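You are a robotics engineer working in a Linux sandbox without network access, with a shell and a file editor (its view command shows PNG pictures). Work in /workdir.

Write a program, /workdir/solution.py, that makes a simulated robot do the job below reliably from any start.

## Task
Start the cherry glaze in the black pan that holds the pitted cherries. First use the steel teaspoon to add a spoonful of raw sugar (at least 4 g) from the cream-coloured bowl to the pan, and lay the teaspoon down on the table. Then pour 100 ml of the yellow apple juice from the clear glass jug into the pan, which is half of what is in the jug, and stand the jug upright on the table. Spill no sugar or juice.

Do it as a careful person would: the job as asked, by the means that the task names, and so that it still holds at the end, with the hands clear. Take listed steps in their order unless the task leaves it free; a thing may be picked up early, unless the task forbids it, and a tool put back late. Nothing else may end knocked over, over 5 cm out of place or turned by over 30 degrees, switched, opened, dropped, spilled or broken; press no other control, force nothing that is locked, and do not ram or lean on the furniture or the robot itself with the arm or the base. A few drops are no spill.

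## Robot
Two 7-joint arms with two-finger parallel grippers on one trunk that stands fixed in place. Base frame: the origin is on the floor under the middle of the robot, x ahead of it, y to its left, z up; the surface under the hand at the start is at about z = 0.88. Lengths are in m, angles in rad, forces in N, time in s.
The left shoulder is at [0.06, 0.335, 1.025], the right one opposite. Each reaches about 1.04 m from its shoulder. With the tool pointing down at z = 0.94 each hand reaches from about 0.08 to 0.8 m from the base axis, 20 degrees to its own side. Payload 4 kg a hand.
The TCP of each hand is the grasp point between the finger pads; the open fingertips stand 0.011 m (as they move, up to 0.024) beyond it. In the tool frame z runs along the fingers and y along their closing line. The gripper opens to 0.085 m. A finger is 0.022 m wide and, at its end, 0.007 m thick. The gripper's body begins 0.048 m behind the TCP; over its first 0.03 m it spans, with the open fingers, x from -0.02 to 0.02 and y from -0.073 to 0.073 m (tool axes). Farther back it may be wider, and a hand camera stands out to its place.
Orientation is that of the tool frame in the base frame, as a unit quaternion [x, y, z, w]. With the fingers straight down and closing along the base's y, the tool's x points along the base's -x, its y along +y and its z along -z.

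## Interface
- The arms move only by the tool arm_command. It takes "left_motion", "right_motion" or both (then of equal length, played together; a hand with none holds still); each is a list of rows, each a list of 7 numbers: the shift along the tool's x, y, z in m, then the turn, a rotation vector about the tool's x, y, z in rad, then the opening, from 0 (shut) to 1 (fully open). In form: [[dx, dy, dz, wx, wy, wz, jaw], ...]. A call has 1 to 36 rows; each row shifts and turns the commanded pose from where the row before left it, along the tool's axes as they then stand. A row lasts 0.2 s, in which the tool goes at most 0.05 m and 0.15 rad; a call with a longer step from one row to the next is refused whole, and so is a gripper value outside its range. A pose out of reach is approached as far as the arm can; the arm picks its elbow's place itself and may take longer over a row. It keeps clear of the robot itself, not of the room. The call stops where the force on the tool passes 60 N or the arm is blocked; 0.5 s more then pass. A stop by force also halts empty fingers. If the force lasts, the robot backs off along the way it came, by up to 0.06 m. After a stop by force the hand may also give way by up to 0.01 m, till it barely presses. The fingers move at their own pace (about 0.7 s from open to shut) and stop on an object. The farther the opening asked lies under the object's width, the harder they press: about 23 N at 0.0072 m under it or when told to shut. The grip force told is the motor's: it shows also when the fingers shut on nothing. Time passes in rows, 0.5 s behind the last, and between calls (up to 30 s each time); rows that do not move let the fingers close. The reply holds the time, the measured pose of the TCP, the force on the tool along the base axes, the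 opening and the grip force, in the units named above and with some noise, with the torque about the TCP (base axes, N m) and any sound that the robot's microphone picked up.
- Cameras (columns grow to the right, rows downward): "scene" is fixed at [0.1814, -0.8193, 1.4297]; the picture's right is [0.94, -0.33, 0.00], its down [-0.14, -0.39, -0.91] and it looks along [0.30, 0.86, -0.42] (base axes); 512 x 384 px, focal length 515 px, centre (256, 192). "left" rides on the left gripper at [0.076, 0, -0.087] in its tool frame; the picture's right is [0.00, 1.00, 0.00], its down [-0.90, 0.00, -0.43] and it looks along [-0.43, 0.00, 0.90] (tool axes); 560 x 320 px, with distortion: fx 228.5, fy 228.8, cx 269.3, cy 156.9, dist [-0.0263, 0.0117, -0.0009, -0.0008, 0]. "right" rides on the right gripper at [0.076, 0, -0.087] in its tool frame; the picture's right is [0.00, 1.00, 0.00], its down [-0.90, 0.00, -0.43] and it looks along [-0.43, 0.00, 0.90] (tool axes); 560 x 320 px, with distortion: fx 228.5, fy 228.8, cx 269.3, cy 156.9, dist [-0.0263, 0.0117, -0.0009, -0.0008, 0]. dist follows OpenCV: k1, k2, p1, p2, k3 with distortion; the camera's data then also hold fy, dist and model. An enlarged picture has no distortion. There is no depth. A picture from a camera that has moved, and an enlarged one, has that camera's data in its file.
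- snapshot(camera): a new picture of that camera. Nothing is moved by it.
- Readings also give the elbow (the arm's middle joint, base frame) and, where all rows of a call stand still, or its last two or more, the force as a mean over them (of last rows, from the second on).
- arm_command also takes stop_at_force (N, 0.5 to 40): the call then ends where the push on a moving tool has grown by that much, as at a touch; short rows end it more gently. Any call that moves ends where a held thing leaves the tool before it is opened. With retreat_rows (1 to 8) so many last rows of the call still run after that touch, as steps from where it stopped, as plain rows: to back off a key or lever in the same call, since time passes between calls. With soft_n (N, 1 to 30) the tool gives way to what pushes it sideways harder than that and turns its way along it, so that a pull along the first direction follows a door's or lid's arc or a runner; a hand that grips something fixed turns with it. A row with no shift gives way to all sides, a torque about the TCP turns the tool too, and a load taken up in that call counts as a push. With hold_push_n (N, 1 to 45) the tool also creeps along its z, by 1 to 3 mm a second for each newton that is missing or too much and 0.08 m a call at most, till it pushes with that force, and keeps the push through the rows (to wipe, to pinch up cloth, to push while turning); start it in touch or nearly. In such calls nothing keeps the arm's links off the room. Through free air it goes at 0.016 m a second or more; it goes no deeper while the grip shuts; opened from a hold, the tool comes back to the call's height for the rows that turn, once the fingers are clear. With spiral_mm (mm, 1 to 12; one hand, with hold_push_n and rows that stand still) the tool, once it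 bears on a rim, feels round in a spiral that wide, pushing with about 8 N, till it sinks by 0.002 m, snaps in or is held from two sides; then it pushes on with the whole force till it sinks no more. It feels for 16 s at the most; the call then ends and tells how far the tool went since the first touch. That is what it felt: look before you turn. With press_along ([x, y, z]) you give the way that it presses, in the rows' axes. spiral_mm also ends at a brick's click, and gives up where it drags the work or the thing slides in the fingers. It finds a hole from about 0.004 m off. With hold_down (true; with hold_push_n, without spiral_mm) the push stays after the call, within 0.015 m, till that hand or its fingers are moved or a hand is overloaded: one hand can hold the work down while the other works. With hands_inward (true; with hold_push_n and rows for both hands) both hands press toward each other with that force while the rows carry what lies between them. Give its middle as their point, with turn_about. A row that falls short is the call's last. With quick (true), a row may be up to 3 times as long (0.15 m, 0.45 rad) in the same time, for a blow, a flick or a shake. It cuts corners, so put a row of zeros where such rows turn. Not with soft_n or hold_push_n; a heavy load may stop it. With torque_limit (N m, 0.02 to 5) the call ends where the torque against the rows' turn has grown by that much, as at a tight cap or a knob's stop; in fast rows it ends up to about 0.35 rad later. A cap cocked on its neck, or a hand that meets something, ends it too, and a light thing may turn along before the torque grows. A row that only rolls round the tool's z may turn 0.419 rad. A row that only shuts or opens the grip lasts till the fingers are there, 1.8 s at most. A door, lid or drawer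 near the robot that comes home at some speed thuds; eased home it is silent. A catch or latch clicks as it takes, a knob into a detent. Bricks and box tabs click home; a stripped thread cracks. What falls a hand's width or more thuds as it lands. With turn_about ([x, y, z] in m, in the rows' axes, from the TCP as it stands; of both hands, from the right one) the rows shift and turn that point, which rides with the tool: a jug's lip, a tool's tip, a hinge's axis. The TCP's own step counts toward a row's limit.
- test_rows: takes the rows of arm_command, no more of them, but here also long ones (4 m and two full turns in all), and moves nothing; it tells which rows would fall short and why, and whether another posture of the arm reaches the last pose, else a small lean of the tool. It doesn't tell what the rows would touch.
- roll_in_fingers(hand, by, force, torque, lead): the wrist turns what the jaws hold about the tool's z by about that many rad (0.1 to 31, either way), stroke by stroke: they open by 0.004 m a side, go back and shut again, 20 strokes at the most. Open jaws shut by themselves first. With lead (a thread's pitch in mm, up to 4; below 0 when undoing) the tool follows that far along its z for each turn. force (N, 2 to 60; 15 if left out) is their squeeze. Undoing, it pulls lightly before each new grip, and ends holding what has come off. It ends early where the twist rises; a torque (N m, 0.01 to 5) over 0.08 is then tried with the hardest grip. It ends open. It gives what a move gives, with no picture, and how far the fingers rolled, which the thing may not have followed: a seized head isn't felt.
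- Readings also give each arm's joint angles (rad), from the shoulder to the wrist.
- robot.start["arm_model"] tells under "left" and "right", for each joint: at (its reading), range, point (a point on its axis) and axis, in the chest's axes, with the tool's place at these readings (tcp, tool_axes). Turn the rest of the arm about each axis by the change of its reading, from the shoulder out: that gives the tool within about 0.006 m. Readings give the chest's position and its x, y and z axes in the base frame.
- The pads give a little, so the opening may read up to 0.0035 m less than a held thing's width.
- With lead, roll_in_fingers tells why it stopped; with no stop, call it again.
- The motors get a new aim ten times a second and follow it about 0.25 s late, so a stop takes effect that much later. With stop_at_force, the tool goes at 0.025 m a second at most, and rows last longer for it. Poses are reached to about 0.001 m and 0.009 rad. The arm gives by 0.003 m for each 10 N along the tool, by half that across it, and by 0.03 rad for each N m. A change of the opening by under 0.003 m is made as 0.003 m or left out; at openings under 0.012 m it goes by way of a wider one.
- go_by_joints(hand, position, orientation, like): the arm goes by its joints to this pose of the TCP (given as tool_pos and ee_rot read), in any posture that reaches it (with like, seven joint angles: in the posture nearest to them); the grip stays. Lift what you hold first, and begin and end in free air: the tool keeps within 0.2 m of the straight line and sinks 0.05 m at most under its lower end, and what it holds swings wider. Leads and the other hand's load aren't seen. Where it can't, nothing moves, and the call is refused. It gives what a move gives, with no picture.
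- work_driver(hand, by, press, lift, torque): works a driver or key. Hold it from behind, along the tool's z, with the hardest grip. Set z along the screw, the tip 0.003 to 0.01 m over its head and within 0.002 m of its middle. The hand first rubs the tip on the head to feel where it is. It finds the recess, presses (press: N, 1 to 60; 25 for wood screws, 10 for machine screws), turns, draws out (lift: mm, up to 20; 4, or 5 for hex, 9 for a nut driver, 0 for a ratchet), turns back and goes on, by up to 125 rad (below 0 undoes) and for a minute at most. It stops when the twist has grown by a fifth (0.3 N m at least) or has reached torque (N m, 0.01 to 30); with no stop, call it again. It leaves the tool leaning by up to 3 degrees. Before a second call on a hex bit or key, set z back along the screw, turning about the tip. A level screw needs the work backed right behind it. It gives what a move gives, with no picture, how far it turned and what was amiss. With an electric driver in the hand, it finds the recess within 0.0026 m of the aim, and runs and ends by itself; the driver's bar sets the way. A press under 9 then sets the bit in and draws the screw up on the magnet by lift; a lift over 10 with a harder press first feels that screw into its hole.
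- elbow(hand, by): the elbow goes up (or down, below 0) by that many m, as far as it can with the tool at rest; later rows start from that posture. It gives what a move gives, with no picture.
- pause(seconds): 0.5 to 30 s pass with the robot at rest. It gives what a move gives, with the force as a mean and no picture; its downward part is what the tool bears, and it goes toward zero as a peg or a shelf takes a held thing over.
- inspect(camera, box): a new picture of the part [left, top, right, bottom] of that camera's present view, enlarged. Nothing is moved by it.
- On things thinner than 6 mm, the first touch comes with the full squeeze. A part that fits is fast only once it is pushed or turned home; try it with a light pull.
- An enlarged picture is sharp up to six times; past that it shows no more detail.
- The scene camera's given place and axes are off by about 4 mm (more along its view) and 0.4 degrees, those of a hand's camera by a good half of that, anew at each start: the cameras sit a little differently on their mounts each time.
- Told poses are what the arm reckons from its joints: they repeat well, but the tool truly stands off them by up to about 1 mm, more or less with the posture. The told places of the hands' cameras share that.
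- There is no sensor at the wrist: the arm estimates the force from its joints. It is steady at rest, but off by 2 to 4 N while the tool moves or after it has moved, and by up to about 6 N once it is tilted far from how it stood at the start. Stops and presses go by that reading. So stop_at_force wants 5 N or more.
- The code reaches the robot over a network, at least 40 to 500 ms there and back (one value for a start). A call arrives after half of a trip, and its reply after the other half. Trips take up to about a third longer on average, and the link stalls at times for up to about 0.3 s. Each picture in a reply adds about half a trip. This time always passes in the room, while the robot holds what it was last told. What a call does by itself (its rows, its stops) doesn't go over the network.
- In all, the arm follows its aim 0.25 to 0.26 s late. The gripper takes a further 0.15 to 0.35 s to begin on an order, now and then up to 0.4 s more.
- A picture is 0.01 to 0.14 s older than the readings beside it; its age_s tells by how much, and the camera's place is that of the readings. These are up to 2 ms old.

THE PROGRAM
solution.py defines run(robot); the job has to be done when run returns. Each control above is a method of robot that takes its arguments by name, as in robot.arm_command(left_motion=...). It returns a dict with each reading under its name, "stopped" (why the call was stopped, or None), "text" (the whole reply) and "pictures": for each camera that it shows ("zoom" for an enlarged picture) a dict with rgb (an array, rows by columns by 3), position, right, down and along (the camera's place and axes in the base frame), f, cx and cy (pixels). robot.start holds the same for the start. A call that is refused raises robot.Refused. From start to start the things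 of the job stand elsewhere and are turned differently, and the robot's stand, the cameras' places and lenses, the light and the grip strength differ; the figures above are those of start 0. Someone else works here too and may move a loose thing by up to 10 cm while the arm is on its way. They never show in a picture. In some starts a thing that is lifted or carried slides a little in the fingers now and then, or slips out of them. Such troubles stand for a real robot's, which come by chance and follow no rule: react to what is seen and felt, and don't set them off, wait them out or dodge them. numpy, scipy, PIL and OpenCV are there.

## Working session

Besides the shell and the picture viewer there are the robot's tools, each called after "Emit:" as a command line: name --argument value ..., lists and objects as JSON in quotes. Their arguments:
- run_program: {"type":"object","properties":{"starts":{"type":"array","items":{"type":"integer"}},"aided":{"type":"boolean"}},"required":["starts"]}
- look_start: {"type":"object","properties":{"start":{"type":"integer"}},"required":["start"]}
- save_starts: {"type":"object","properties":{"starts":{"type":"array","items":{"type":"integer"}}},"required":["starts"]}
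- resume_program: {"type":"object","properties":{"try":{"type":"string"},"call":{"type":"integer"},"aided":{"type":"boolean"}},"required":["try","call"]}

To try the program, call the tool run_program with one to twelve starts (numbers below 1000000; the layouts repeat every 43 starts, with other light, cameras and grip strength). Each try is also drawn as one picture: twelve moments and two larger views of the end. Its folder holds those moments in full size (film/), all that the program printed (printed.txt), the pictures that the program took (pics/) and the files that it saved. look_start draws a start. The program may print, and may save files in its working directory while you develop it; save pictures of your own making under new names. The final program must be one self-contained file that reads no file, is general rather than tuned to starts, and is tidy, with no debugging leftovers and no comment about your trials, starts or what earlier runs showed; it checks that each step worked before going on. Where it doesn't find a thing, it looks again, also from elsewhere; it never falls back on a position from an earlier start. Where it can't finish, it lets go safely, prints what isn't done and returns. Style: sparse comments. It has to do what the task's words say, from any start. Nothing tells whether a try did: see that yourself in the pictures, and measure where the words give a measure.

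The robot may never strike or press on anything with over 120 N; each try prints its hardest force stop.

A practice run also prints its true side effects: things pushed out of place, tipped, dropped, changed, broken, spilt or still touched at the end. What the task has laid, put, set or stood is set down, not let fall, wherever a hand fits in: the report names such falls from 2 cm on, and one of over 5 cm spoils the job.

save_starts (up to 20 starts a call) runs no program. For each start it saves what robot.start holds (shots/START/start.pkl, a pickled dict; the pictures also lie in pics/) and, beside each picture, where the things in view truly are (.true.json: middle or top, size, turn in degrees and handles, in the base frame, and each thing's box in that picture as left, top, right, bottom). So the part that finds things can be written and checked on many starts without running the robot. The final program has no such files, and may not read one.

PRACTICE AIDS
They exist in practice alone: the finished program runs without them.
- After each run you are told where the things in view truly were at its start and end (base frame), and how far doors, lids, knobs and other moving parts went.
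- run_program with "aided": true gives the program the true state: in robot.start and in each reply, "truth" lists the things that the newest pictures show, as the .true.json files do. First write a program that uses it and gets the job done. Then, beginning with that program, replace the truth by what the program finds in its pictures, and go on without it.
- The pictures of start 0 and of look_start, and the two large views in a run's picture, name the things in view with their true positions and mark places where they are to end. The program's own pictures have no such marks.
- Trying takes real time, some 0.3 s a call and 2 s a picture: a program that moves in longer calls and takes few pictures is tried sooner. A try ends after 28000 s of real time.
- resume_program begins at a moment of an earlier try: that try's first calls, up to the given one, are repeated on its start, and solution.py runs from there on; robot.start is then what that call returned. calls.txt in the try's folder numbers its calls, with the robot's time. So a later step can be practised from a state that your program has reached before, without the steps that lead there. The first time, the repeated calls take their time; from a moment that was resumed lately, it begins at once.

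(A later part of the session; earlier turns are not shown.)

```bash
cd /workdir; mkdir -p dev; cat > dev/summ.py <<'E'
import pickle,json,numpy as np
for s in range(60):
    d=pickle.load(open(f'shots/{s}/start.pkl','rb'))
    T={}
    for c in ['scene','left','right']:
        for t in json.load(open(f'shots/{s}/pics/000_{c}.true.json'))['things']:
            T.setdefault(t['name'],t)
    f=lambda n: ('%s y%d'%(T[n]['centre'],T[n]['yaw'])) if n in T else 'none'
    tb=[t for n,t in T.items() if 'top' in t]
    print(s,'sp',f('teaspoon'),'bowl',f('cream sugar bowl'),'pan',f('black pan'),'jug',f('glass juice jug'),[(t['top'],t['size'],t['yaw']) for t in tb], set(T)-{'teaspoon','cream sugar bowl','black pan','glass juice jug','pitted cherry','wooden table'})
print()
for s in range(60):
    d=pickle.load(open(f'shots/{s}/start.pkl','rb'))
    T={}
    for c in ['scene','left','right']:
        for t in json.load(open(f'shots/{s}/pics/000_{c}.true.json'))['things']:
            T.setdefault(t['name'],t)
    print(s,[T[n]['size'] for n in ['teaspoon','cream sugar bowl','black pan','glass juice jug'] if n in T], d['left_tool_pos'],d['right_tool_pos'],d['pictures']['scene']['position'],d['pictures']['scene']['f'],d['chest position'])
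E
python3 dev/summ.py
```

```text
0 sp [0.352, 0.289, 0.887] y-20 bowl [0.56, 0.15, 0.905] y-90 pan [0.48, -0.145, 0.933] y-90 jug [0.58, -0.313, 0.948] y-90 [([0.6, 0.0, 0.88], [1.9, 0.54], -90.0)] set()
1 sp [0.397, 0.4, 0.887] y-88 bowl [0.61, 0.2, 0.905] y-90 pan [0.53, -0.095, 0.933] y-90 jug [0.63, -0.263, 0.948] y-90 [([0.65, 0.05, 0.88], [1.9, 0.54], -90.0)] set()
2 sp [0.46, 0.339, 0.887] y-127 bowl [0.61, 0.2, 0.905] y-90 pan [0.53, -0.095, 0.933] y-90 jug [0.63, -0.263, 0.948] y-90 [([0.65, 0.05, 0.88], [1.9, 0.54], -90.0)] set()
3 sp [0.486, 0.335, 0.887] y-156 bowl [0.66, 0.15, 0.905] y-90 pan [0.58, -0.145, 0.933] y-90 jug [0.68, -0.313, 0.948] y-90 [([0.7, 0.0, 0.88], [1.9, 0.54], -90.0)] set()
4 sp [0.495, 0.364, 0.887] y169 bowl [0.549, 0.175, 0.905] y-180 pan [0.53, -0.095, 0.933] y-90 jug [0.63, -0.263, 0.948] y-90 [([0.65, 0.05, 0.88], [1.9, 0.54], -90.0)] set()
5 sp [0.382, 0.305, 0.887] y101 bowl [0.61, 0.25, 0.905] y-90 pan [0.53, -0.045, 0.933] y-90 jug [0.63, -0.213, 0.948] y-90 [] set()
6 sp [0.524, 0.325, 0.887] y158 bowl [0.66, 0.15, 0.905] y-90 pan [0.58, -0.145, 0.933] y-90 jug [0.68, -0.313, 0.948] y-90 [([0.7, 0.0, 0.88], [1.9, 0.54], -90.0)] set()
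7 sp [0.39, 0.356, 0.887] y55 bowl [0.61, 0.2, 0.905] y-90 pan [0.53, -0.095, 0.933] y-90 jug [0.63, -0.263, 0.948] y-90 [([0.65, 0.05, 0.88], [1.9, 0.54], -90.0)] set()
8 sp [0.489, 0.244, 0.887] y80 bowl [0.61, 0.15, 0.905] y-90 pan [0.53, -0.145, 0.933] y-90 jug [0.63, -0.313, 0.948] y-90 [([0.65, 0.0, 0.88], [1.9, 0.54], -90.0)] set()
9 sp [0.455, 0.29, 0.887] y-31 bowl [0.61, 0.25, 0.905] y-90 pan [0.53, -0.045, 0.933] y-90 jug [0.63, -0.213, 0.948] y-90 [([0.65, 0.1, 0.88], [1.9, 0.54], -90.0)] set()
10 sp [0.405, 0.352, 0.887] y-63 bowl [0.61, 0.15, 0.905] y-90 pan [0.53, -0.145, 0.933] y-90 jug [0.63, -0.313, 0.948] y-90 [([0.65, 0.0, 0.88], [1.9, 0.54], -90.0)] set()
11 sp [0.391, 0.383, 0.887] y-73 bowl [0.549, 0.186, 0.905] y-174 pan [0.53, -0.095, 0.933] y-90 jug [0.63, -0.263, 0.948] y-90 [([0.65, 0.05, 0.88], [1.9, 0.54], -90.0)] set()
12 sp [0.475, 0.361, 0.887] y42 bowl [0.61, 0.2, 0.905] y-90 pan [0.53, -0.095, 0.933] y-90 jug [0.63, -0.263, 0.948] y-90 [([0.65, 0.05, 0.88], [1.9, 0.54], -90.0)] set()
13 sp [0.392, 0.266, 0.887] y52 bowl [0.61, 0.2, 0.905] y-90 pan [0.53, -0.095, 0.933] y-90 jug [0.63, -0.263, 0.948] y-90 [([0.65, 0.05, 0.88], [1.9, 0.54], -90.0)] set()
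14 sp [0.399, 0.312, 0.887] y-90 bowl [0.61, 0.15, 0.905] y-90 pan [0.53, -0.145, 0.933] y-90 jug [0.63, -0.313, 0.948] y-90 [([0.65, 0.0, 0.88], [1.9, 0.54], -90.0)] set()
15 sp [0.393, 0.252, 0.887] y162 bowl [0.56, 0.2, 0.905] y-90 pan [0.48, -0.095, 0.933] y-90 jug [0.58, -0.263, 0.948] y-90 [([0.6, 0.05, 0.88], [1.9, 0.54], -90.0)] set()
16 sp [0.474, 0.315, 0.887] y13 bowl [0.61, 0.2, 0.905] y-90 pan [0.53, -0.095, 0.933] y-90 jug [0.63, -0.263, 0.948] y-90 [([0.65, 0.05, 0.88], [1.9, 0.54], -90.0)] set()
17 sp [0.409, 0.388, 0.887] y-146 bowl [0.61, 0.2, 0.905] y-90 pan [0.53, -0.095, 0.933] y-90 jug [0.63, -0.263, 0.948] y-90 [([0.65, 0.05, 0.88], [1.9, 0.54], -90.0)] set()
18 sp [0.381, 0.311, 0.887] y87 bowl [0.553, 0.252, 0.905] y-85 pan [0.53, -0.045, 0.933] y-90 jug [0.63, -0.213, 0.948] y-90 [([0.65, 0.1, 0.88], [1.9, 0.54], -90.0)] set()
19 sp [0.474, 0.285, 0.887] y158 bowl [0.61, 0.15, 0.905] y-90 pan [0.53, -0.145, 0.933] y-90 jug [0.63, -0.313, 0.948] y-90 [([0.65, 0.0, 0.88], [1.9, 0.54], -90.0)] set()
20 sp [0.465, 0.382, 0.887] y-14 bowl [0.66, 0.2, 0.905] y-90 pan [0.58, -0.095, 0.933] y-90 jug [0.68, -0.263, 0.948] y-90 [([0.7, 0.05, 0.88], [1.9, 0.54], -90.0)] set()
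21 sp [0.413, 0.329, 0.887] y28 bowl [0.61, 0.25, 0.905] y-90 pan [0.53, -0.045, 0.933] y-90 jug [0.63, -0.213, 0.948] y-90 [([0.65, 0.1, 0.88], [1.9, 0.54], -90.0)] set()
22 sp [0.395, 0.34, 0.887] y140 bowl [0.56, 0.2, 0.905] y-90 pan [0.48, -0.095, 0.933] y-90 jug [0.58, -0.263, 0.948] y-90 [([0.6, 0.05, 0.88], [1.9, 0.54], -90.0)] set()
23 sp [0.479, 0.217, 0.887] y-76 bowl [0.66, 0.15, 0.905] y-90 pan [0.58, -0.145, 0.933] y-90 jug [0.68, -0.313, 0.948] y-90 [([0.7, 0.0, 0.88], [1.9, 0.54], -90.0)] set()
24 sp [0.466, 0.27, 0.887] y-142 bowl [0.66, 0.2, 0.905] y-90 pan [0.58, -0.095, 0.933] y-90 jug [0.68, -0.263, 0.948] y-90 [([0.7, 0.05, 0.88], [1.9, 0.54], -90.0)] set()
25 sp [0.479, 0.263, 0.887] y84 bowl [0.61, 0.2, 0.905] y-90 pan [0.53, -0.095, 0.933] y-90 jug [0.63, -0.263, 0.948] y-90 [([0.65, 0.05, 0.88], [1.9, 0.54], -90.0)] set()
26 sp [0.413, 0.346, 0.887] y9 bowl [0.61, 0.25, 0.905] y-90 pan [0.53, -0.045, 0.933] y-90 jug [0.63, -0.213, 0.948] y-90 [([0.65, 0.1, 0.88], [1.9, 0.54], -90.0)] set()
27 sp [0.437, 0.29, 0.887] y105 bowl [0.604, 0.149, 0.905] y5 pan [0.58, -0.145, 0.933] y-90 jug [0.68, -0.313, 0.948] y-90 [([0.7, 0.0, 0.88], [1.9, 0.54], -90.0)] set()
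28 sp [0.512, 0.358, 0.887] y64 bowl [0.66, 0.2, 0.905] y-90 pan [0.58, -0.095, 0.933] y-90 jug [0.68, -0.263, 0.948] y-90 [([0.7, 0.05, 0.88], [1.9, 0.54], -90.0)] set()
29 sp [0.432, 0.307, 0.887] y-61 bowl [0.56, 0.2, 0.905] y-90 pan [0.48, -0.095, 0.933] y-90 jug [0.58, -0.263, 0.948] y-90 [([0.6, 0.05, 0.88], [1.9, 0.54], -90.0)] set()
30 sp [0.558, 0.302, 0.887] y-137 bowl [0.66, 0.15, 0.905] y-90 pan [0.58, -0.145, 0.933] y-90 jug [0.68, -0.313, 0.948] y-90 [([0.7, 0.0, 0.88], [1.9, 0.54], -90.0)] set()
31 sp [0.48, 0.346, 0.887] y-147 bowl [0.61, 0.2, 0.905] y-90 pan [0.53, -0.095, 0.933] y-90 jug [0.63, -0.263, 0.948] y-90 [([0.65, 0.05, 0.88], [1.9, 0.54], -90.0)] set()
32 sp [0.402, 0.319, 0.887] y-41 bowl [0.56, 0.25, 0.905] y-90 pan [0.48, -0.045, 0.933] y-90 jug [0.58, -0.213, 0.948] y-90 [([0.6, 0.1, 0.88], [1.9, 0.54], -90.0)] set()
33 sp [0.473, 0.289, 0.887] y-159 bowl [0.61, 0.25, 0.905] y-90 pan [0.53, -0.045, 0.933] y-90 jug [0.63, -0.213, 0.948] y-90 [([0.65, 0.1, 0.88], [1.9, 0.54], -90.0)] set()
34 sp [0.459, 0.252, 0.887] y133 bowl [0.66, 0.2, 0.905] y-90 pan [0.58, -0.095, 0.933] y-90 jug [0.68, -0.263, 0.948] y-90 [([0.7, 0.05, 0.88], [1.9, 0.54], -90.0)] set()
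35 sp [0.457, 0.362, 0.887] y140 bowl [0.61, 0.2, 0.905] y-90 pan [0.53, -0.095, 0.933] y-90 jug [0.63, -0.263, 0.948] y-90 [([0.65, 0.05, 0.88], [1.9, 0.54], -90.0)] set()
36 sp [0.408, 0.325, 0.887] y17 bowl [0.56, 0.15, 0.905] y-90 pan [0.48, -0.145, 0.933] y-90 jug [0.58, -0.313, 0.948] y-90 [([0.6, 0.0, 0.88], [1.9, 0.54], -90.0)] set()
37 sp [0.404, 0.337, 0.887] y-46 bowl [0.548, 0.149, 0.905] y4 pan [0.53, -0.145, 0.933] y-90 jug [0.63, -0.313, 0.948] y-90 [([0.65, 0.0, 0.88], [1.9, 0.54], -90.0)] set()
38 sp [0.422, 0.277, 0.887] y-56 bowl [0.61, 0.15, 0.905] y-90 pan [0.53, -0.145, 0.933] y-90 jug [0.63, -0.313, 0.948] y-90 [] set()
39 sp [0.405, 0.239, 0.887] y-68 bowl [0.548, 0.199, 0.905] y86 pan [0.53, -0.095, 0.933] y-90 jug [0.63, -0.263, 0.948] y-90 [([0.65, 0.05, 0.88], [1.9, 0.54], -90.0)] set()
40 sp [0.417, 0.42, 0.887] y-55 bowl [0.61, 0.25, 0.905] y-90 pan [0.53, -0.045, 0.933] y-90 jug [0.63, -0.213, 0.948] y-90 [([0.65, 0.1, 0.88], [1.9, 0.54], -90.0)] set()
41 sp [0.405, 0.408, 0.887] y148 bowl [0.56, 0.25, 0.905] y-90 pan [0.48, -0.045, 0.933] y-90 jug [0.58, -0.213, 0.948] y-90 [([0.6, 0.1, 0.88], [1.9, 0.54], -90.0)] set()
42 sp [0.45, 0.226, 0.887] y67 bowl [0.56, 0.2, 0.905] y-90 pan [0.48, -0.095, 0.933] y-90 jug [0.58, -0.263, 0.948] y-90 [([0.6, 0.05, 0.88], [1.9, 0.54], -90.0)] set()
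43 sp [0.352, 0.289, 0.887] y-20 bowl [0.56, 0.15, 0.905] y-90 pan [0.48, -0.145, 0.933] y-90 jug [0.58, -0.313, 0.948] y-90 [([0.6, 0.0, 0.88], [1.9, 0.54], -90.0)] set()
44 sp [0.397, 0.4, 0.887] y-88 bowl [0.61, 0.2, 0.905] y-90 pan [0.53, -0.095, 0.933] y-90 jug [0.63, -0.263, 0.948] y-90 [([0.65, 0.05, 0.88], [1.9, 0.54], -90.0)] set()
45 sp [0.46, 0.339, 0.887] y-127 bowl [0.61, 0.2, 0.905] y-90 pan [0.53, -0.095, 0.933] y-90 jug [0.63, -0.263, 0.948] y-90 [([0.65, 0.05, 0.88], [1.9, 0.54], -90.0)] set()
46 sp [0.486, 0.335, 0.887] y-156 bowl [0.66, 0.15, 0.905] y-90 pan [0.58, -0.145, 0.933] y-90 jug [0.68, -0.313, 0.948] y-90 [([0.7, 0.0, 0.88], [1.9, 0.54], -90.0)] set()
47 sp [0.495, 0.364, 0.887] y169 bowl [0.549, 0.175, 0.905] y-180 pan [0.53, -0.095, 0.933] y-90 jug [0.63, -0.263, 0.948] y-90 [([0.65, 0.05, 0.88], [1.9, 0.54], -90.0)] set()
48 sp [0.382, 0.305, 0.887] y101 bowl [0.61, 0.25, 0.905] y-90 pan [0.53, -0.045, 0.933] y-90 jug [0.63, -0.213, 0.948] y-90 [([0.65, 0.1, 0.88], [1.9, 0.54], -90.0)] set()
49 sp [0.524, 0.325, 0.887] y158 bowl [0.66, 0.15, 0.905] y-90 pan [0.58, -0.145, 0.933] y-90 jug [0.68, -0.313, 0.948] y-90 [([0.7, 0.0, 0.88], [1.9, 0.54], -90.0)] set()
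50 sp [0.39, 0.356, 0.887] y55 bowl [0.61, 0.2, 0.905] y-90 pan [0.53, -0.095, 0.933] y-90 jug [0.63, -0.263, 0.948] y-90 [([0.65, 0.05, 0.88], [1.9, 0.54], -90.0)] set()
51 sp [0.489, 0.244, 0.887] y80 bowl [0.61, 0.15, 0.905] y-90 pan [0.53, -0.145, 0.933] y-90 jug [0.63, -0.313, 0.948] y-90 [([0.65, 0.0, 0.88], [1.9, 0.54], -90.0)] set()
52 sp [0.455, 0.29, 0.887] y-30 bowl [0.61, 0.25, 0.905] y-90 pan [0.53, -0.045, 0.933] y-90 jug [0.63, -0.213, 0.948] y-90 [([0.65, 0.1, 0.88], [1.9, 0.54], -90.0)] set()
53 sp [0.405, 0.352, 0.887] y-63 bowl [0.61, 0.15, 0.905] y-90 pan [0.53, -0.145, 0.933] y-90 jug [0.63, -0.313, 0.948] y-90 [([0.65, 0.0, 0.88], [1.9, 0.54], -90.0)] set()
54 sp [0.391, 0.383, 0.887] y-73 bowl [0.549, 0.186, 0.905] y-174 pan [0.53, -0.095, 0.933] y-90 jug [0.63, -0.263, 0.948] y-90 [([0.65, 0.05, 0.88], [1.9, 0.54], -90.0)] set()
55 sp [0.475, 0.361, 0.887] y42 bowl [0.61, 0.2, 0.905] y-90 pan [0.53, -0.095, 0.933] y-90 jug [0.63, -0.263, 0.948] y-90 [([0.65, 0.05, 0.88], [1.9, 0.54], -90.0)] set()
56 sp [0.392, 0.266, 0.887] y52 bowl [0.61, 0.2, 0.905] y-90 pan [0.53, -0.095, 0.933] y-90 jug [0.63, -0.263, 0.948] y-90 [([0.65, 0.05, 0.88], [1.9, 0.54], -90.0)] set()
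57 sp [0.399, 0.312, 0.887] y-90 bowl [0.61, 0.15, 0.905] y-90 pan [0.53, -0.145, 0.933] y-90 jug [0.63, -0.313, 0.948] y-90 [([0.65, 0.0, 0.88], [1.9, 0.54], -90.0)] set()
58 sp [0.393, 0.252, 0.887] y162 bowl [0.56, 0.2, 0.905] y-90 pan [0.48, -0.095, 0.933] y-90 jug [0.58, -0.263, 0.948] y-90 [([0.6, 0.05, 0.88], [1.9, 0.54], -90.0)] set()
59 sp [0.474, 0.315, 0.887] y13 bowl [0.61, 0.2, 0.905] y-90 pan [0.53, -0.095, 0.933] y-90 jug [0.63, -0.263, 0.948] y-90 [([0.65, 0.05, 0.88], [1.9, 0.54], -90.0)] set()

0 [[0.14, 0.029, 0.014], [0.108, 0.108, 0.049], [0.395, 0.205, 0.106], [0.13, 0.084, 0.136]] [0.4319, 0.1584, 1.1458] [0.3406, -0.1597, 1.1777] [ 0.1814 -0.8193  1.4297] 515.2 [0.0, -0.0001, 1.0248]
1 [[0.14, 0.029, 0.014], [0.108, 0.108, 0.049], [0.395, 0.205, 0.106], [0.13, 0.084, 0.136]] [0.398, 0.2306, 1.1678] [0.3544, -0.1255, 1.1842] [1.1428 0.534  1.425 ] 446.4 [0.0, -0.0, 1.0248]
2 [[0.14, 0.029, 0.014], [0.108, 0.108, 0.049], [0.395, 0.205, 0.106], [0.13, 0.084, 0.136]] [0.3455, 0.1497, 1.2152] [0.3655, -0.0887, 1.1838] [0.0624 0.8167 1.3012] 465.7 [0.0002, 0.0, 1.0248]
3 [[0.14, 0.029, 0.014], [0.108, 0.108, 0.049], [0.395, 0.205, 0.106], [0.13, 0.084, 0.136]] [0.3379, 0.1651, 1.2191] [0.4097, -0.2093, 1.1451] [0.5777 0.8291 1.437 ] 442.2 [-0.0001, 0.0, 1.0247]
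4 [[0.14, 0.029, 0.014], [0.108, 0.108, 0.049], [0.395, 0.205, 0.106], [0.13, 0.084, 0.136]] [0.4014, 0.2241, 1.1452] [0.345, -0.1505, 1.2237] [ 1.0879 -0.509   1.3481] 527.5 [-0.0, 0.0, 1.0247]
5 [[0.14, 0.029, 0.014], [0.108, 0.108, 0.049], [0.395, 0.205, 0.106], [0.13, 0.084, 0.136]] [0.4082, 0.212, 1.1453] [0.3648, -0.0918, 1.1448] [ 1.6121 -0.0498  1.2705] 527.5 [-0.0001, -0.0001, 1.0247]
6 [[0.14, 0.029, 0.014], [0.108, 0.108, 0.049], [0.395, 0.205, 0.106], [0.13, 0.084, 0.136]] [0.3324, 0.1759, 1.2017] [0.4134, -0.2008, 1.168] [ 1.287  -0.2158  1.4241] 483.1 [0.0001, 0.0, 1.0248]
7 [[0.14, 0.029, 0.014], [0.108, 0.108, 0.049], [0.395, 0.205, 0.106], [0.13, 0.084, 0.136]] [0.4074, 0.2129, 1.145] [0.3491, -0.1394, 1.1869] [ 1.0386 -0.579   1.2958] 527.5 [-0.0, 0.0001, 1.0246]
8 [[0.14, 0.029, 0.014], [0.108, 0.108, 0.049], [0.395, 0.205, 0.106], [0.13, 0.084, 0.136]] [0.3584, 0.1143, 1.1451] [0.4159, -0.1953, 1.1453] [0.1422 0.7254 1.3506] 452.7 [-0.0001, 0.0, 1.0248]
9 [[0.14, 0.029, 0.014], [0.108, 0.108, 0.049], [0.395, 0.205, 0.106], [0.13, 0.084, 0.136]] [0.3401, 0.1592, 1.2092] [0.3671, -0.0815, 1.1777] [ 0.674  -0.766   1.2015] 527.5 [0.0, -0.0001, 1.0249]
10 [[0.14, 0.029, 0.014], [0.108, 0.108, 0.049], [0.395, 0.205, 0.106], [0.13, 0.084, 0.136]] [0.3597, 0.1124, 1.1454] [0.4122, -0.2036, 1.1451] [ 1.2723 -0.1311  1.4113] 472.0 [0.0002, 0.0, 1.0248]
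11 [[0.14, 0.029, 0.014], [0.108, 0.108, 0.049], [0.395, 0.205, 0.106], [0.13, 0.084, 0.136]] [0.3439, 0.1526, 1.1706] [0.4228, -0.182, 1.1453] [1.2836 0.0044 1.3817] 452.1 [0.0001, -0.0001, 1.0248]
12 [[0.14, 0.029, 0.014], [0.108, 0.108, 0.049], [0.395, 0.205, 0.106], [0.13, 0.084, 0.136]] [0.3334, 0.1743, 1.2099] [0.3672, -0.0826, 1.1449] [0.0536 0.7871 1.3474] 445.7 [0.0, -0.0001, 1.0247]
13 [[0.14, 0.029, 0.014], [0.108, 0.108, 0.049], [0.395, 0.205, 0.106], [0.13, 0.084, 0.136]] [0.3345, 0.172, 1.1985] [0.3413, -0.1581, 1.219] [ 1.2036 -0.2978  1.3053] 527.5 [-0.0, 0.0001, 1.0247]
14 [[0.14, 0.029, 0.014], [0.108, 0.108, 0.049], [0.395, 0.205, 0.106], [0.13, 0.084, 0.136]] [0.3603, 0.1075, 1.1448] [0.4319, -0.1569, 1.1447] [ 0.8032 -0.7598  1.4063] 487.7 [-0.0001, 0.0001, 1.0248]
15 [[0.14, 0.029, 0.014], [0.108, 0.108, 0.049], [0.395, 0.205, 0.106], [0.13, 0.084, 0.136]] [0.4173, 0.1933, 1.1453] [0.3482, -0.142, 1.1847] [0.9872 0.4827 1.3887] 465.1 [0.0, -0.0, 1.0247]
16 [[0.14, 0.029, 0.014], [0.108, 0.108, 0.049], [0.395, 0.205, 0.106], [0.13, 0.084, 0.136]] [0.32, 0.1977, 1.2339] [0.3659, -0.0883, 1.171] [1.2492 0.1256 1.3837] 449.0 [-0.0001, 0.0001, 1.0248]
17 [[0.14, 0.029, 0.014], [0.108, 0.108, 0.049], [0.395, 0.205, 0.106], [0.13, 0.084, 0.136]] [0.3376, 0.1648, 1.2004] [0.3624, -0.1019, 1.1705] [ 1.2466 -0.2111  1.3501] 519.1 [0.0, -0.0, 1.0247]
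18 [[0.14, 0.029, 0.014], [0.108, 0.108, 0.049], [0.395, 0.205, 0.106], [0.13, 0.084, 0.136]] [0.4114, 0.2056, 1.1443] [0.3697, -0.0692, 1.1453] [1.2311 0.153  1.3646] 474.3 [0.0001, 0.0001, 1.0249]
19 [[0.14, 0.029, 0.014], [0.108, 0.108, 0.049], [0.395, 0.205, 0.106], [0.13, 0.084, 0.136]] [0.3453, 0.1497, 1.2262] [0.3333, -0.1748, 1.2226] [ 1.1857 -0.3762  1.3794] 527.5 [-0.0001, -0.0, 1.0247]
20 [[0.14, 0.029, 0.014], [0.108, 0.108, 0.049], [0.395, 0.205, 0.106], [0.13, 0.084, 0.136]] [0.4031, 0.2217, 1.1449] [0.352, -0.1325, 1.1883] [ 1.3119 -0.2575  1.2323] 514.3 [0.0, -0.0, 1.0249]
21 [[0.14, 0.029, 0.014], [0.108, 0.108, 0.049], [0.395, 0.205, 0.106], [0.13, 0.084, 0.136]] [0.3157, 0.2047, 1.2387] [0.3699, -0.0682, 1.1455] [1.2772 0.1294 1.2101] 466.7 [0.0, 0.0001, 1.0248]
22 [[0.14, 0.029, 0.014], [0.108, 0.108, 0.049], [0.395, 0.205, 0.106], [0.13, 0.084, 0.136]] [0.3257, 0.1887, 1.1987] [0.3675, -0.0814, 1.1452] [1.0809 0.4495 1.4382] 452.3 [0.0, 0.0, 1.0248]
23 [[0.14, 0.029, 0.014], [0.108, 0.108, 0.049], [0.395, 0.205, 0.106], [0.13, 0.084, 0.136]] [0.3508, 0.1356, 1.209] [0.3457, -0.1488, 1.1812] [0.7344 0.7615 1.2742] 481.4 [0.0001, -0.0001, 1.0248]
24 [[0.14, 0.029, 0.014], [0.108, 0.108, 0.049], [0.395, 0.205, 0.106], [0.13, 0.084, 0.136]] [0.4008, 0.2254, 1.1455] [0.3615, -0.1052, 1.1448] [1.14   0.4569 1.3829] 488.1 [0.0, -0.0001, 1.0247]
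25 [[0.14, 0.029, 0.014], [0.108, 0.108, 0.049], [0.395, 0.205, 0.106], [0.13, 0.084, 0.136]] [0.3376, 0.1665, 1.1993] [0.3586, -0.1138, 1.1451] [1.3621 0.756  1.3069] 527.5 [-0.0001, 0.0, 1.0248]
26 [[0.14, 0.029, 0.014], [0.108, 0.108, 0.049], [0.395, 0.205, 0.106], [0.13, 0.084, 0.136]] [0.3253, 0.1888, 1.2234] [0.3578, -0.1144, 1.172] [ 0.9982 -0.5266  1.3807] 498.8 [-0.0, -0.0, 1.025]
27 [[0.14, 0.029, 0.014], [0.108, 0.108, 0.049], [0.395, 0.205, 0.106], [0.13, 0.084, 0.136]] [0.3582, 0.1134, 1.1442] [0.4241, -0.178, 1.1454] [1.16   0.4572 1.4203] 432.5 [-0.0, 0.0001, 1.0248]
28 [[0.14, 0.029, 0.014], [0.108, 0.108, 0.049], [0.395, 0.205, 0.106], [0.13, 0.084, 0.136]] [0.3988, 0.2284, 1.1453] [0.3567, -0.1194, 1.1746] [ 1.2153 -0.3426  1.444 ] 527.5 [-0.0, 0.0002, 1.0248]
29 [[0.14, 0.029, 0.014], [0.108, 0.108, 0.049], [0.395, 0.205, 0.106], [0.13, 0.084, 0.136]] [0.428, 0.1662, 1.1451] [0.4352, -0.1478, 1.1451] [ 0.5436 -0.7843  1.3667] 519.6 [0.0001, 0.0, 1.0248]
30 [[0.14, 0.029, 0.014], [0.108, 0.108, 0.049], [0.395, 0.205, 0.106], [0.13, 0.084, 0.136]] [0.351, 0.135, 1.1908] [0.429, -0.1667, 1.1454] [ 1.3602 -0.1402  1.2621] 461.9 [0.0001, 0.0001, 1.0249]
31 [[0.14, 0.029, 0.014], [0.108, 0.108, 0.049], [0.395, 0.205, 0.106], [0.13, 0.084, 0.136]] [0.4117, 0.2062, 1.1451] [0.3584, -0.1173, 1.177] [ 1.2348 -0.2553  1.3449] 527.5 [-0.0001, 0.0001, 1.0247]
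32 [[0.14, 0.029, 0.014], [0.108, 0.108, 0.049], [0.395, 0.205, 0.106], [0.13, 0.084, 0.136]] [0.3164, 0.2032, 1.1991] [0.3573, -0.1183, 1.145] [ 1.3006 -0.6641  1.4297] 527.5 [0.0, -0.0, 1.0247]
33 [[0.14, 0.029, 0.014], [0.108, 0.108, 0.049], [0.395, 0.205, 0.106], [0.13, 0.084, 0.136]] [0.3951, 0.2348, 1.1452] [0.3555, -0.1232, 1.1852] [1.1757 0.3455 1.3176] 492.7 [-0.0001, 0.0, 1.0247]
34 [[0.14, 0.029, 0.014], [0.108, 0.108, 0.049], [0.395, 0.205, 0.106], [0.13, 0.084, 0.136]] [0.3525, 0.1313, 1.2156] [0.3633, -0.0967, 1.1444] [1.2788 0.2181 1.2622] 463.9 [-0.0001, -0.0001, 1.0247]
35 [[0.14, 0.029, 0.014], [0.108, 0.108, 0.049], [0.395, 0.205, 0.106], [0.13, 0.084, 0.136]] [0.3927, 0.2391, 1.1449] [0.3642, -0.0946, 1.1447] [ 0.0606 -0.7564  1.2477] 527.5 [-0.0001, -0.0001, 1.0246]
36 [[0.14, 0.029, 0.014], [0.108, 0.108, 0.049], [0.395, 0.205, 0.106], [0.13, 0.084, 0.136]] [0.4196, 0.1883, 1.1455] [0.4225, -0.1823, 1.1452] [1.2535 0.0726 1.3035] 427.0 [0.0002, 0.0002, 1.0248]
37 [[0.14, 0.029, 0.014], [0.108, 0.108, 0.049], [0.395, 0.205, 0.106], [0.13, 0.084, 0.136]] [0.4297, 0.163, 1.1443] [0.4161, -0.1973, 1.1448] [ 1.0177 -0.5793  1.4531] 493.9 [-0.0001, 0.0001, 1.0247]
38 [[0.14, 0.029, 0.014], [0.108, 0.108, 0.049], [0.395, 0.205, 0.106], [0.13, 0.084, 0.136]] [0.3541, 0.1277, 1.2188] [0.4273, -0.1696, 1.1454] [0.5752 0.8503 1.2122] 488.8 [-0.0, -0.0001, 1.0248]
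39 [[0.14, 0.029, 0.014], [0.108, 0.108, 0.049], [0.395, 0.205, 0.106], [0.13, 0.084, 0.136]] [0.3985, 0.2286, 1.1445] [0.3627, -0.1002, 1.145] [0.6832 0.7978 1.2281] 500.1 [0.0, -0.0, 1.0248]
40 [[0.14, 0.029, 0.014], [0.108, 0.108, 0.049], [0.395, 0.205, 0.106], [0.13, 0.084, 0.136]] [0.3732, 0.2684, 1.2077] [0.3678, -0.0791, 1.1449] [1.2893 0.0463 1.3629] 460.6 [0.0001, -0.0002, 1.0247]
41 [[0.14, 0.029, 0.014], [0.108, 0.108, 0.049], [0.395, 0.205, 0.106], [0.13, 0.084, 0.136]] [0.3034, 0.2228, 1.2482] [0.3625, -0.097, 1.145] [1.2392 0.1371 1.3301] 438.3 [0.0, -0.0002, 1.0247]
42 [[0.14, 0.029, 0.014], [0.108, 0.108, 0.049], [0.395, 0.205, 0.106], [0.13, 0.084, 0.136]] [0.4245, 0.1764, 1.145] [0.4302, -0.1617, 1.1449] [ 1.2145 -0.0614  1.3017] 501.4 [-0.0, 0.0001, 1.0248]
43 [[0.14, 0.029, 0.014], [0.108, 0.108, 0.049], [0.395, 0.205, 0.106], [0.13, 0.084, 0.136]] [0.3424, 0.1557, 1.1881] [0.4201, -0.1866, 1.1451] [ 1.1996 -0.2133  1.341 ] 506.5 [-0.0, 0.0001, 1.0247]
44 [[0.14, 0.029, 0.014], [0.108, 0.108, 0.049], [0.395, 0.205, 0.106], [0.13, 0.084, 0.136]] [0.3334, 0.1742, 1.2214] [0.3631, -0.0988, 1.1452] [1.2441 0.3421 1.3978] 424.1 [0.0001, 0.0001, 1.0248]
45 [[0.14, 0.029, 0.014], [0.108, 0.108, 0.049], [0.395, 0.205, 0.106], [0.13, 0.084, 0.136]] [0.4082, 0.2114, 1.1456] [0.4233, -0.1797, 1.1457] [ 1.3003 -0.0482  1.2737] 461.8 [-0.0001, 0.0, 1.0249]
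46 [[0.14, 0.029, 0.014], [0.108, 0.108, 0.049], [0.395, 0.205, 0.106], [0.13, 0.084, 0.136]] [0.3474, 0.1448, 1.1779] [0.4318, -0.1596, 1.1453] [ 0.793  -0.8233  1.2869] 527.5 [0.0001, -0.0001, 1.0248]
47 [[0.14, 0.029, 0.014], [0.108, 0.108, 0.049], [0.395, 0.205, 0.106], [0.13, 0.084, 0.136]] [0.4249, 0.1759, 1.1452] [0.3543, -0.1265, 1.2047] [ 1.144  -0.434   1.3493] 527.5 [0.0002, -0.0, 1.0248]
48 [[0.14, 0.029, 0.014], [0.108, 0.108, 0.049], [0.395, 0.205, 0.106], [0.13, 0.084, 0.136]] [0.382, 0.2572, 1.1449] [0.3708, -0.0624, 1.1449] [0.8515 0.7206 1.429 ] 484.9 [-0.0001, -0.0001, 1.0247]
49 [[0.14, 0.029, 0.014], [0.108, 0.108, 0.049], [0.395, 0.205, 0.106], [0.13, 0.084, 0.136]] [0.3588, 0.114, 1.1451] [0.3581, -0.1153, 1.1449] [1.3026 0.2206 1.3708] 428.3 [0.0, -0.0002, 1.0249]
50 [[0.14, 0.029, 0.014], [0.108, 0.108, 0.049], [0.395, 0.205, 0.106], [0.13, 0.084, 0.136]] [0.3859, 0.2497, 1.1453] [0.4319, -0.1571, 1.1451] [1.2405 0.3922 1.2367] 425.8 [0.0001, -0.0001, 1.0248]
51 [[0.14, 0.029, 0.014], [0.108, 0.108, 0.049], [0.395, 0.205, 0.106], [0.13, 0.084, 0.136]] [0.4105, 0.2075, 1.1452] [0.3337, -0.173, 1.2029] [ 1.39   -0.7542  1.3634] 527.5 [-0.0, -0.0001, 1.0247]
52 [[0.14, 0.029, 0.014], [0.108, 0.108, 0.049], [0.395, 0.205, 0.106], [0.13, 0.084, 0.136]] [0.3901, 0.2427, 1.1454] [0.4343, -0.1499, 1.1443] [ 0.7461 -0.7     1.3615] 507.7 [0.0002, 0.0001, 1.0247]
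53 [[0.14, 0.029, 0.014], [0.108, 0.108, 0.049], [0.395, 0.205, 0.106], [0.13, 0.084, 0.136]] [0.4332, 0.1559, 1.1446] [0.3311, -0.1789, 1.201] [1.1852 0.4755 1.3393] 432.5 [-0.0, -0.0, 1.0247]
54 [[0.14, 0.029, 0.014], [0.108, 0.108, 0.049], [0.395, 0.205, 0.106], [0.13, 0.084, 0.136]] [0.4124, 0.2032, 1.1452] [0.3547, -0.1258, 1.1775] [ 0.1727 -0.7715  1.4039] 484.8 [-0.0002, -0.0001, 1.025]
55 [[0.14, 0.029, 0.014], [0.108, 0.108, 0.049], [0.395, 0.205, 0.106], [0.13, 0.084, 0.136]] [0.3325, 0.175, 1.1805] [0.3447, -0.1518, 1.2129] [ 1.2435 -0.2916  1.3112] 519.2 [0.0001, 0.0002, 1.0248]
56 [[0.14, 0.029, 0.014], [0.108, 0.108, 0.049], [0.395, 0.205, 0.106], [0.13, 0.084, 0.136]] [0.4017, 0.2226, 1.1451] [0.3638, -0.0962, 1.1448] [ 0.1515 -0.8031  1.2991] 487.2 [-0.0001, -0.0001, 1.0247]
57 [[0.14, 0.029, 0.014], [0.108, 0.108, 0.049], [0.395, 0.205, 0.106], [0.13, 0.084, 0.136]] [0.3425, 0.156, 1.1994] [0.3285, -0.1837, 1.2175] [ 0.928  -0.6861  1.3954] 489.8 [-0.0, 0.0001, 1.0249]
58 [[0.14, 0.029, 0.014], [0.108, 0.108, 0.049], [0.395, 0.205, 0.106], [0.13, 0.084, 0.136]] [0.3932, 0.2386, 1.1649] [0.3624, -0.1011, 1.1802] [ 0.7485 -0.7558  1.2902] 527.5 [-0.0001, -0.0001, 1.0248]
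59 [[0.14, 0.029, 0.014], [0.108, 0.108, 0.049], [0.395, 0.205, 0.106], [0.13, 0.084, 0.136]] [0.3332, 0.1772, 1.2048] [0.3415, -0.1571, 1.1852] [ 0.0856 -0.7429  1.2383] 493.7 [0.0, -0.0001, 1.0247]
```

```bash
cd /workdir; cat > dev/mont.py <<'E'
import pickle,sys,numpy as np,cv2
cam=sys.argv[1]; ss=list(map(int,sys.argv[3:])); out=sys.argv[2]
ims=[]
for s in ss:
    d=pickle.load(open(f'shots/{s}/start.pkl','rb'))
    im=d['pictures'][cam]['rgb'][:,:,::-1].copy()
    cv2.putText(im,str(s),(5,20),0,0.7,(0,255,255),2)
    ims.append(im)
while len(ims)%3: ims.append(ims[0]*0)
cv2.imwrite(out,np.vstack([np.hstack(ims[i:i+3]) for i in range(0,len(ims),3)]))
E
mkdir -p v; python3 dev/mont.py scene v/a.png 0 1 2 3 4 5 6 7 8;  python3 dev/mont.py left v/b.png 0 1 2 3 4 5 6 7 8 9 10 11; python3 dev/mont.py right v/c.png 0 1 2 3 4 5 6 7 8 9 10 11
```

```text
(no output)
```

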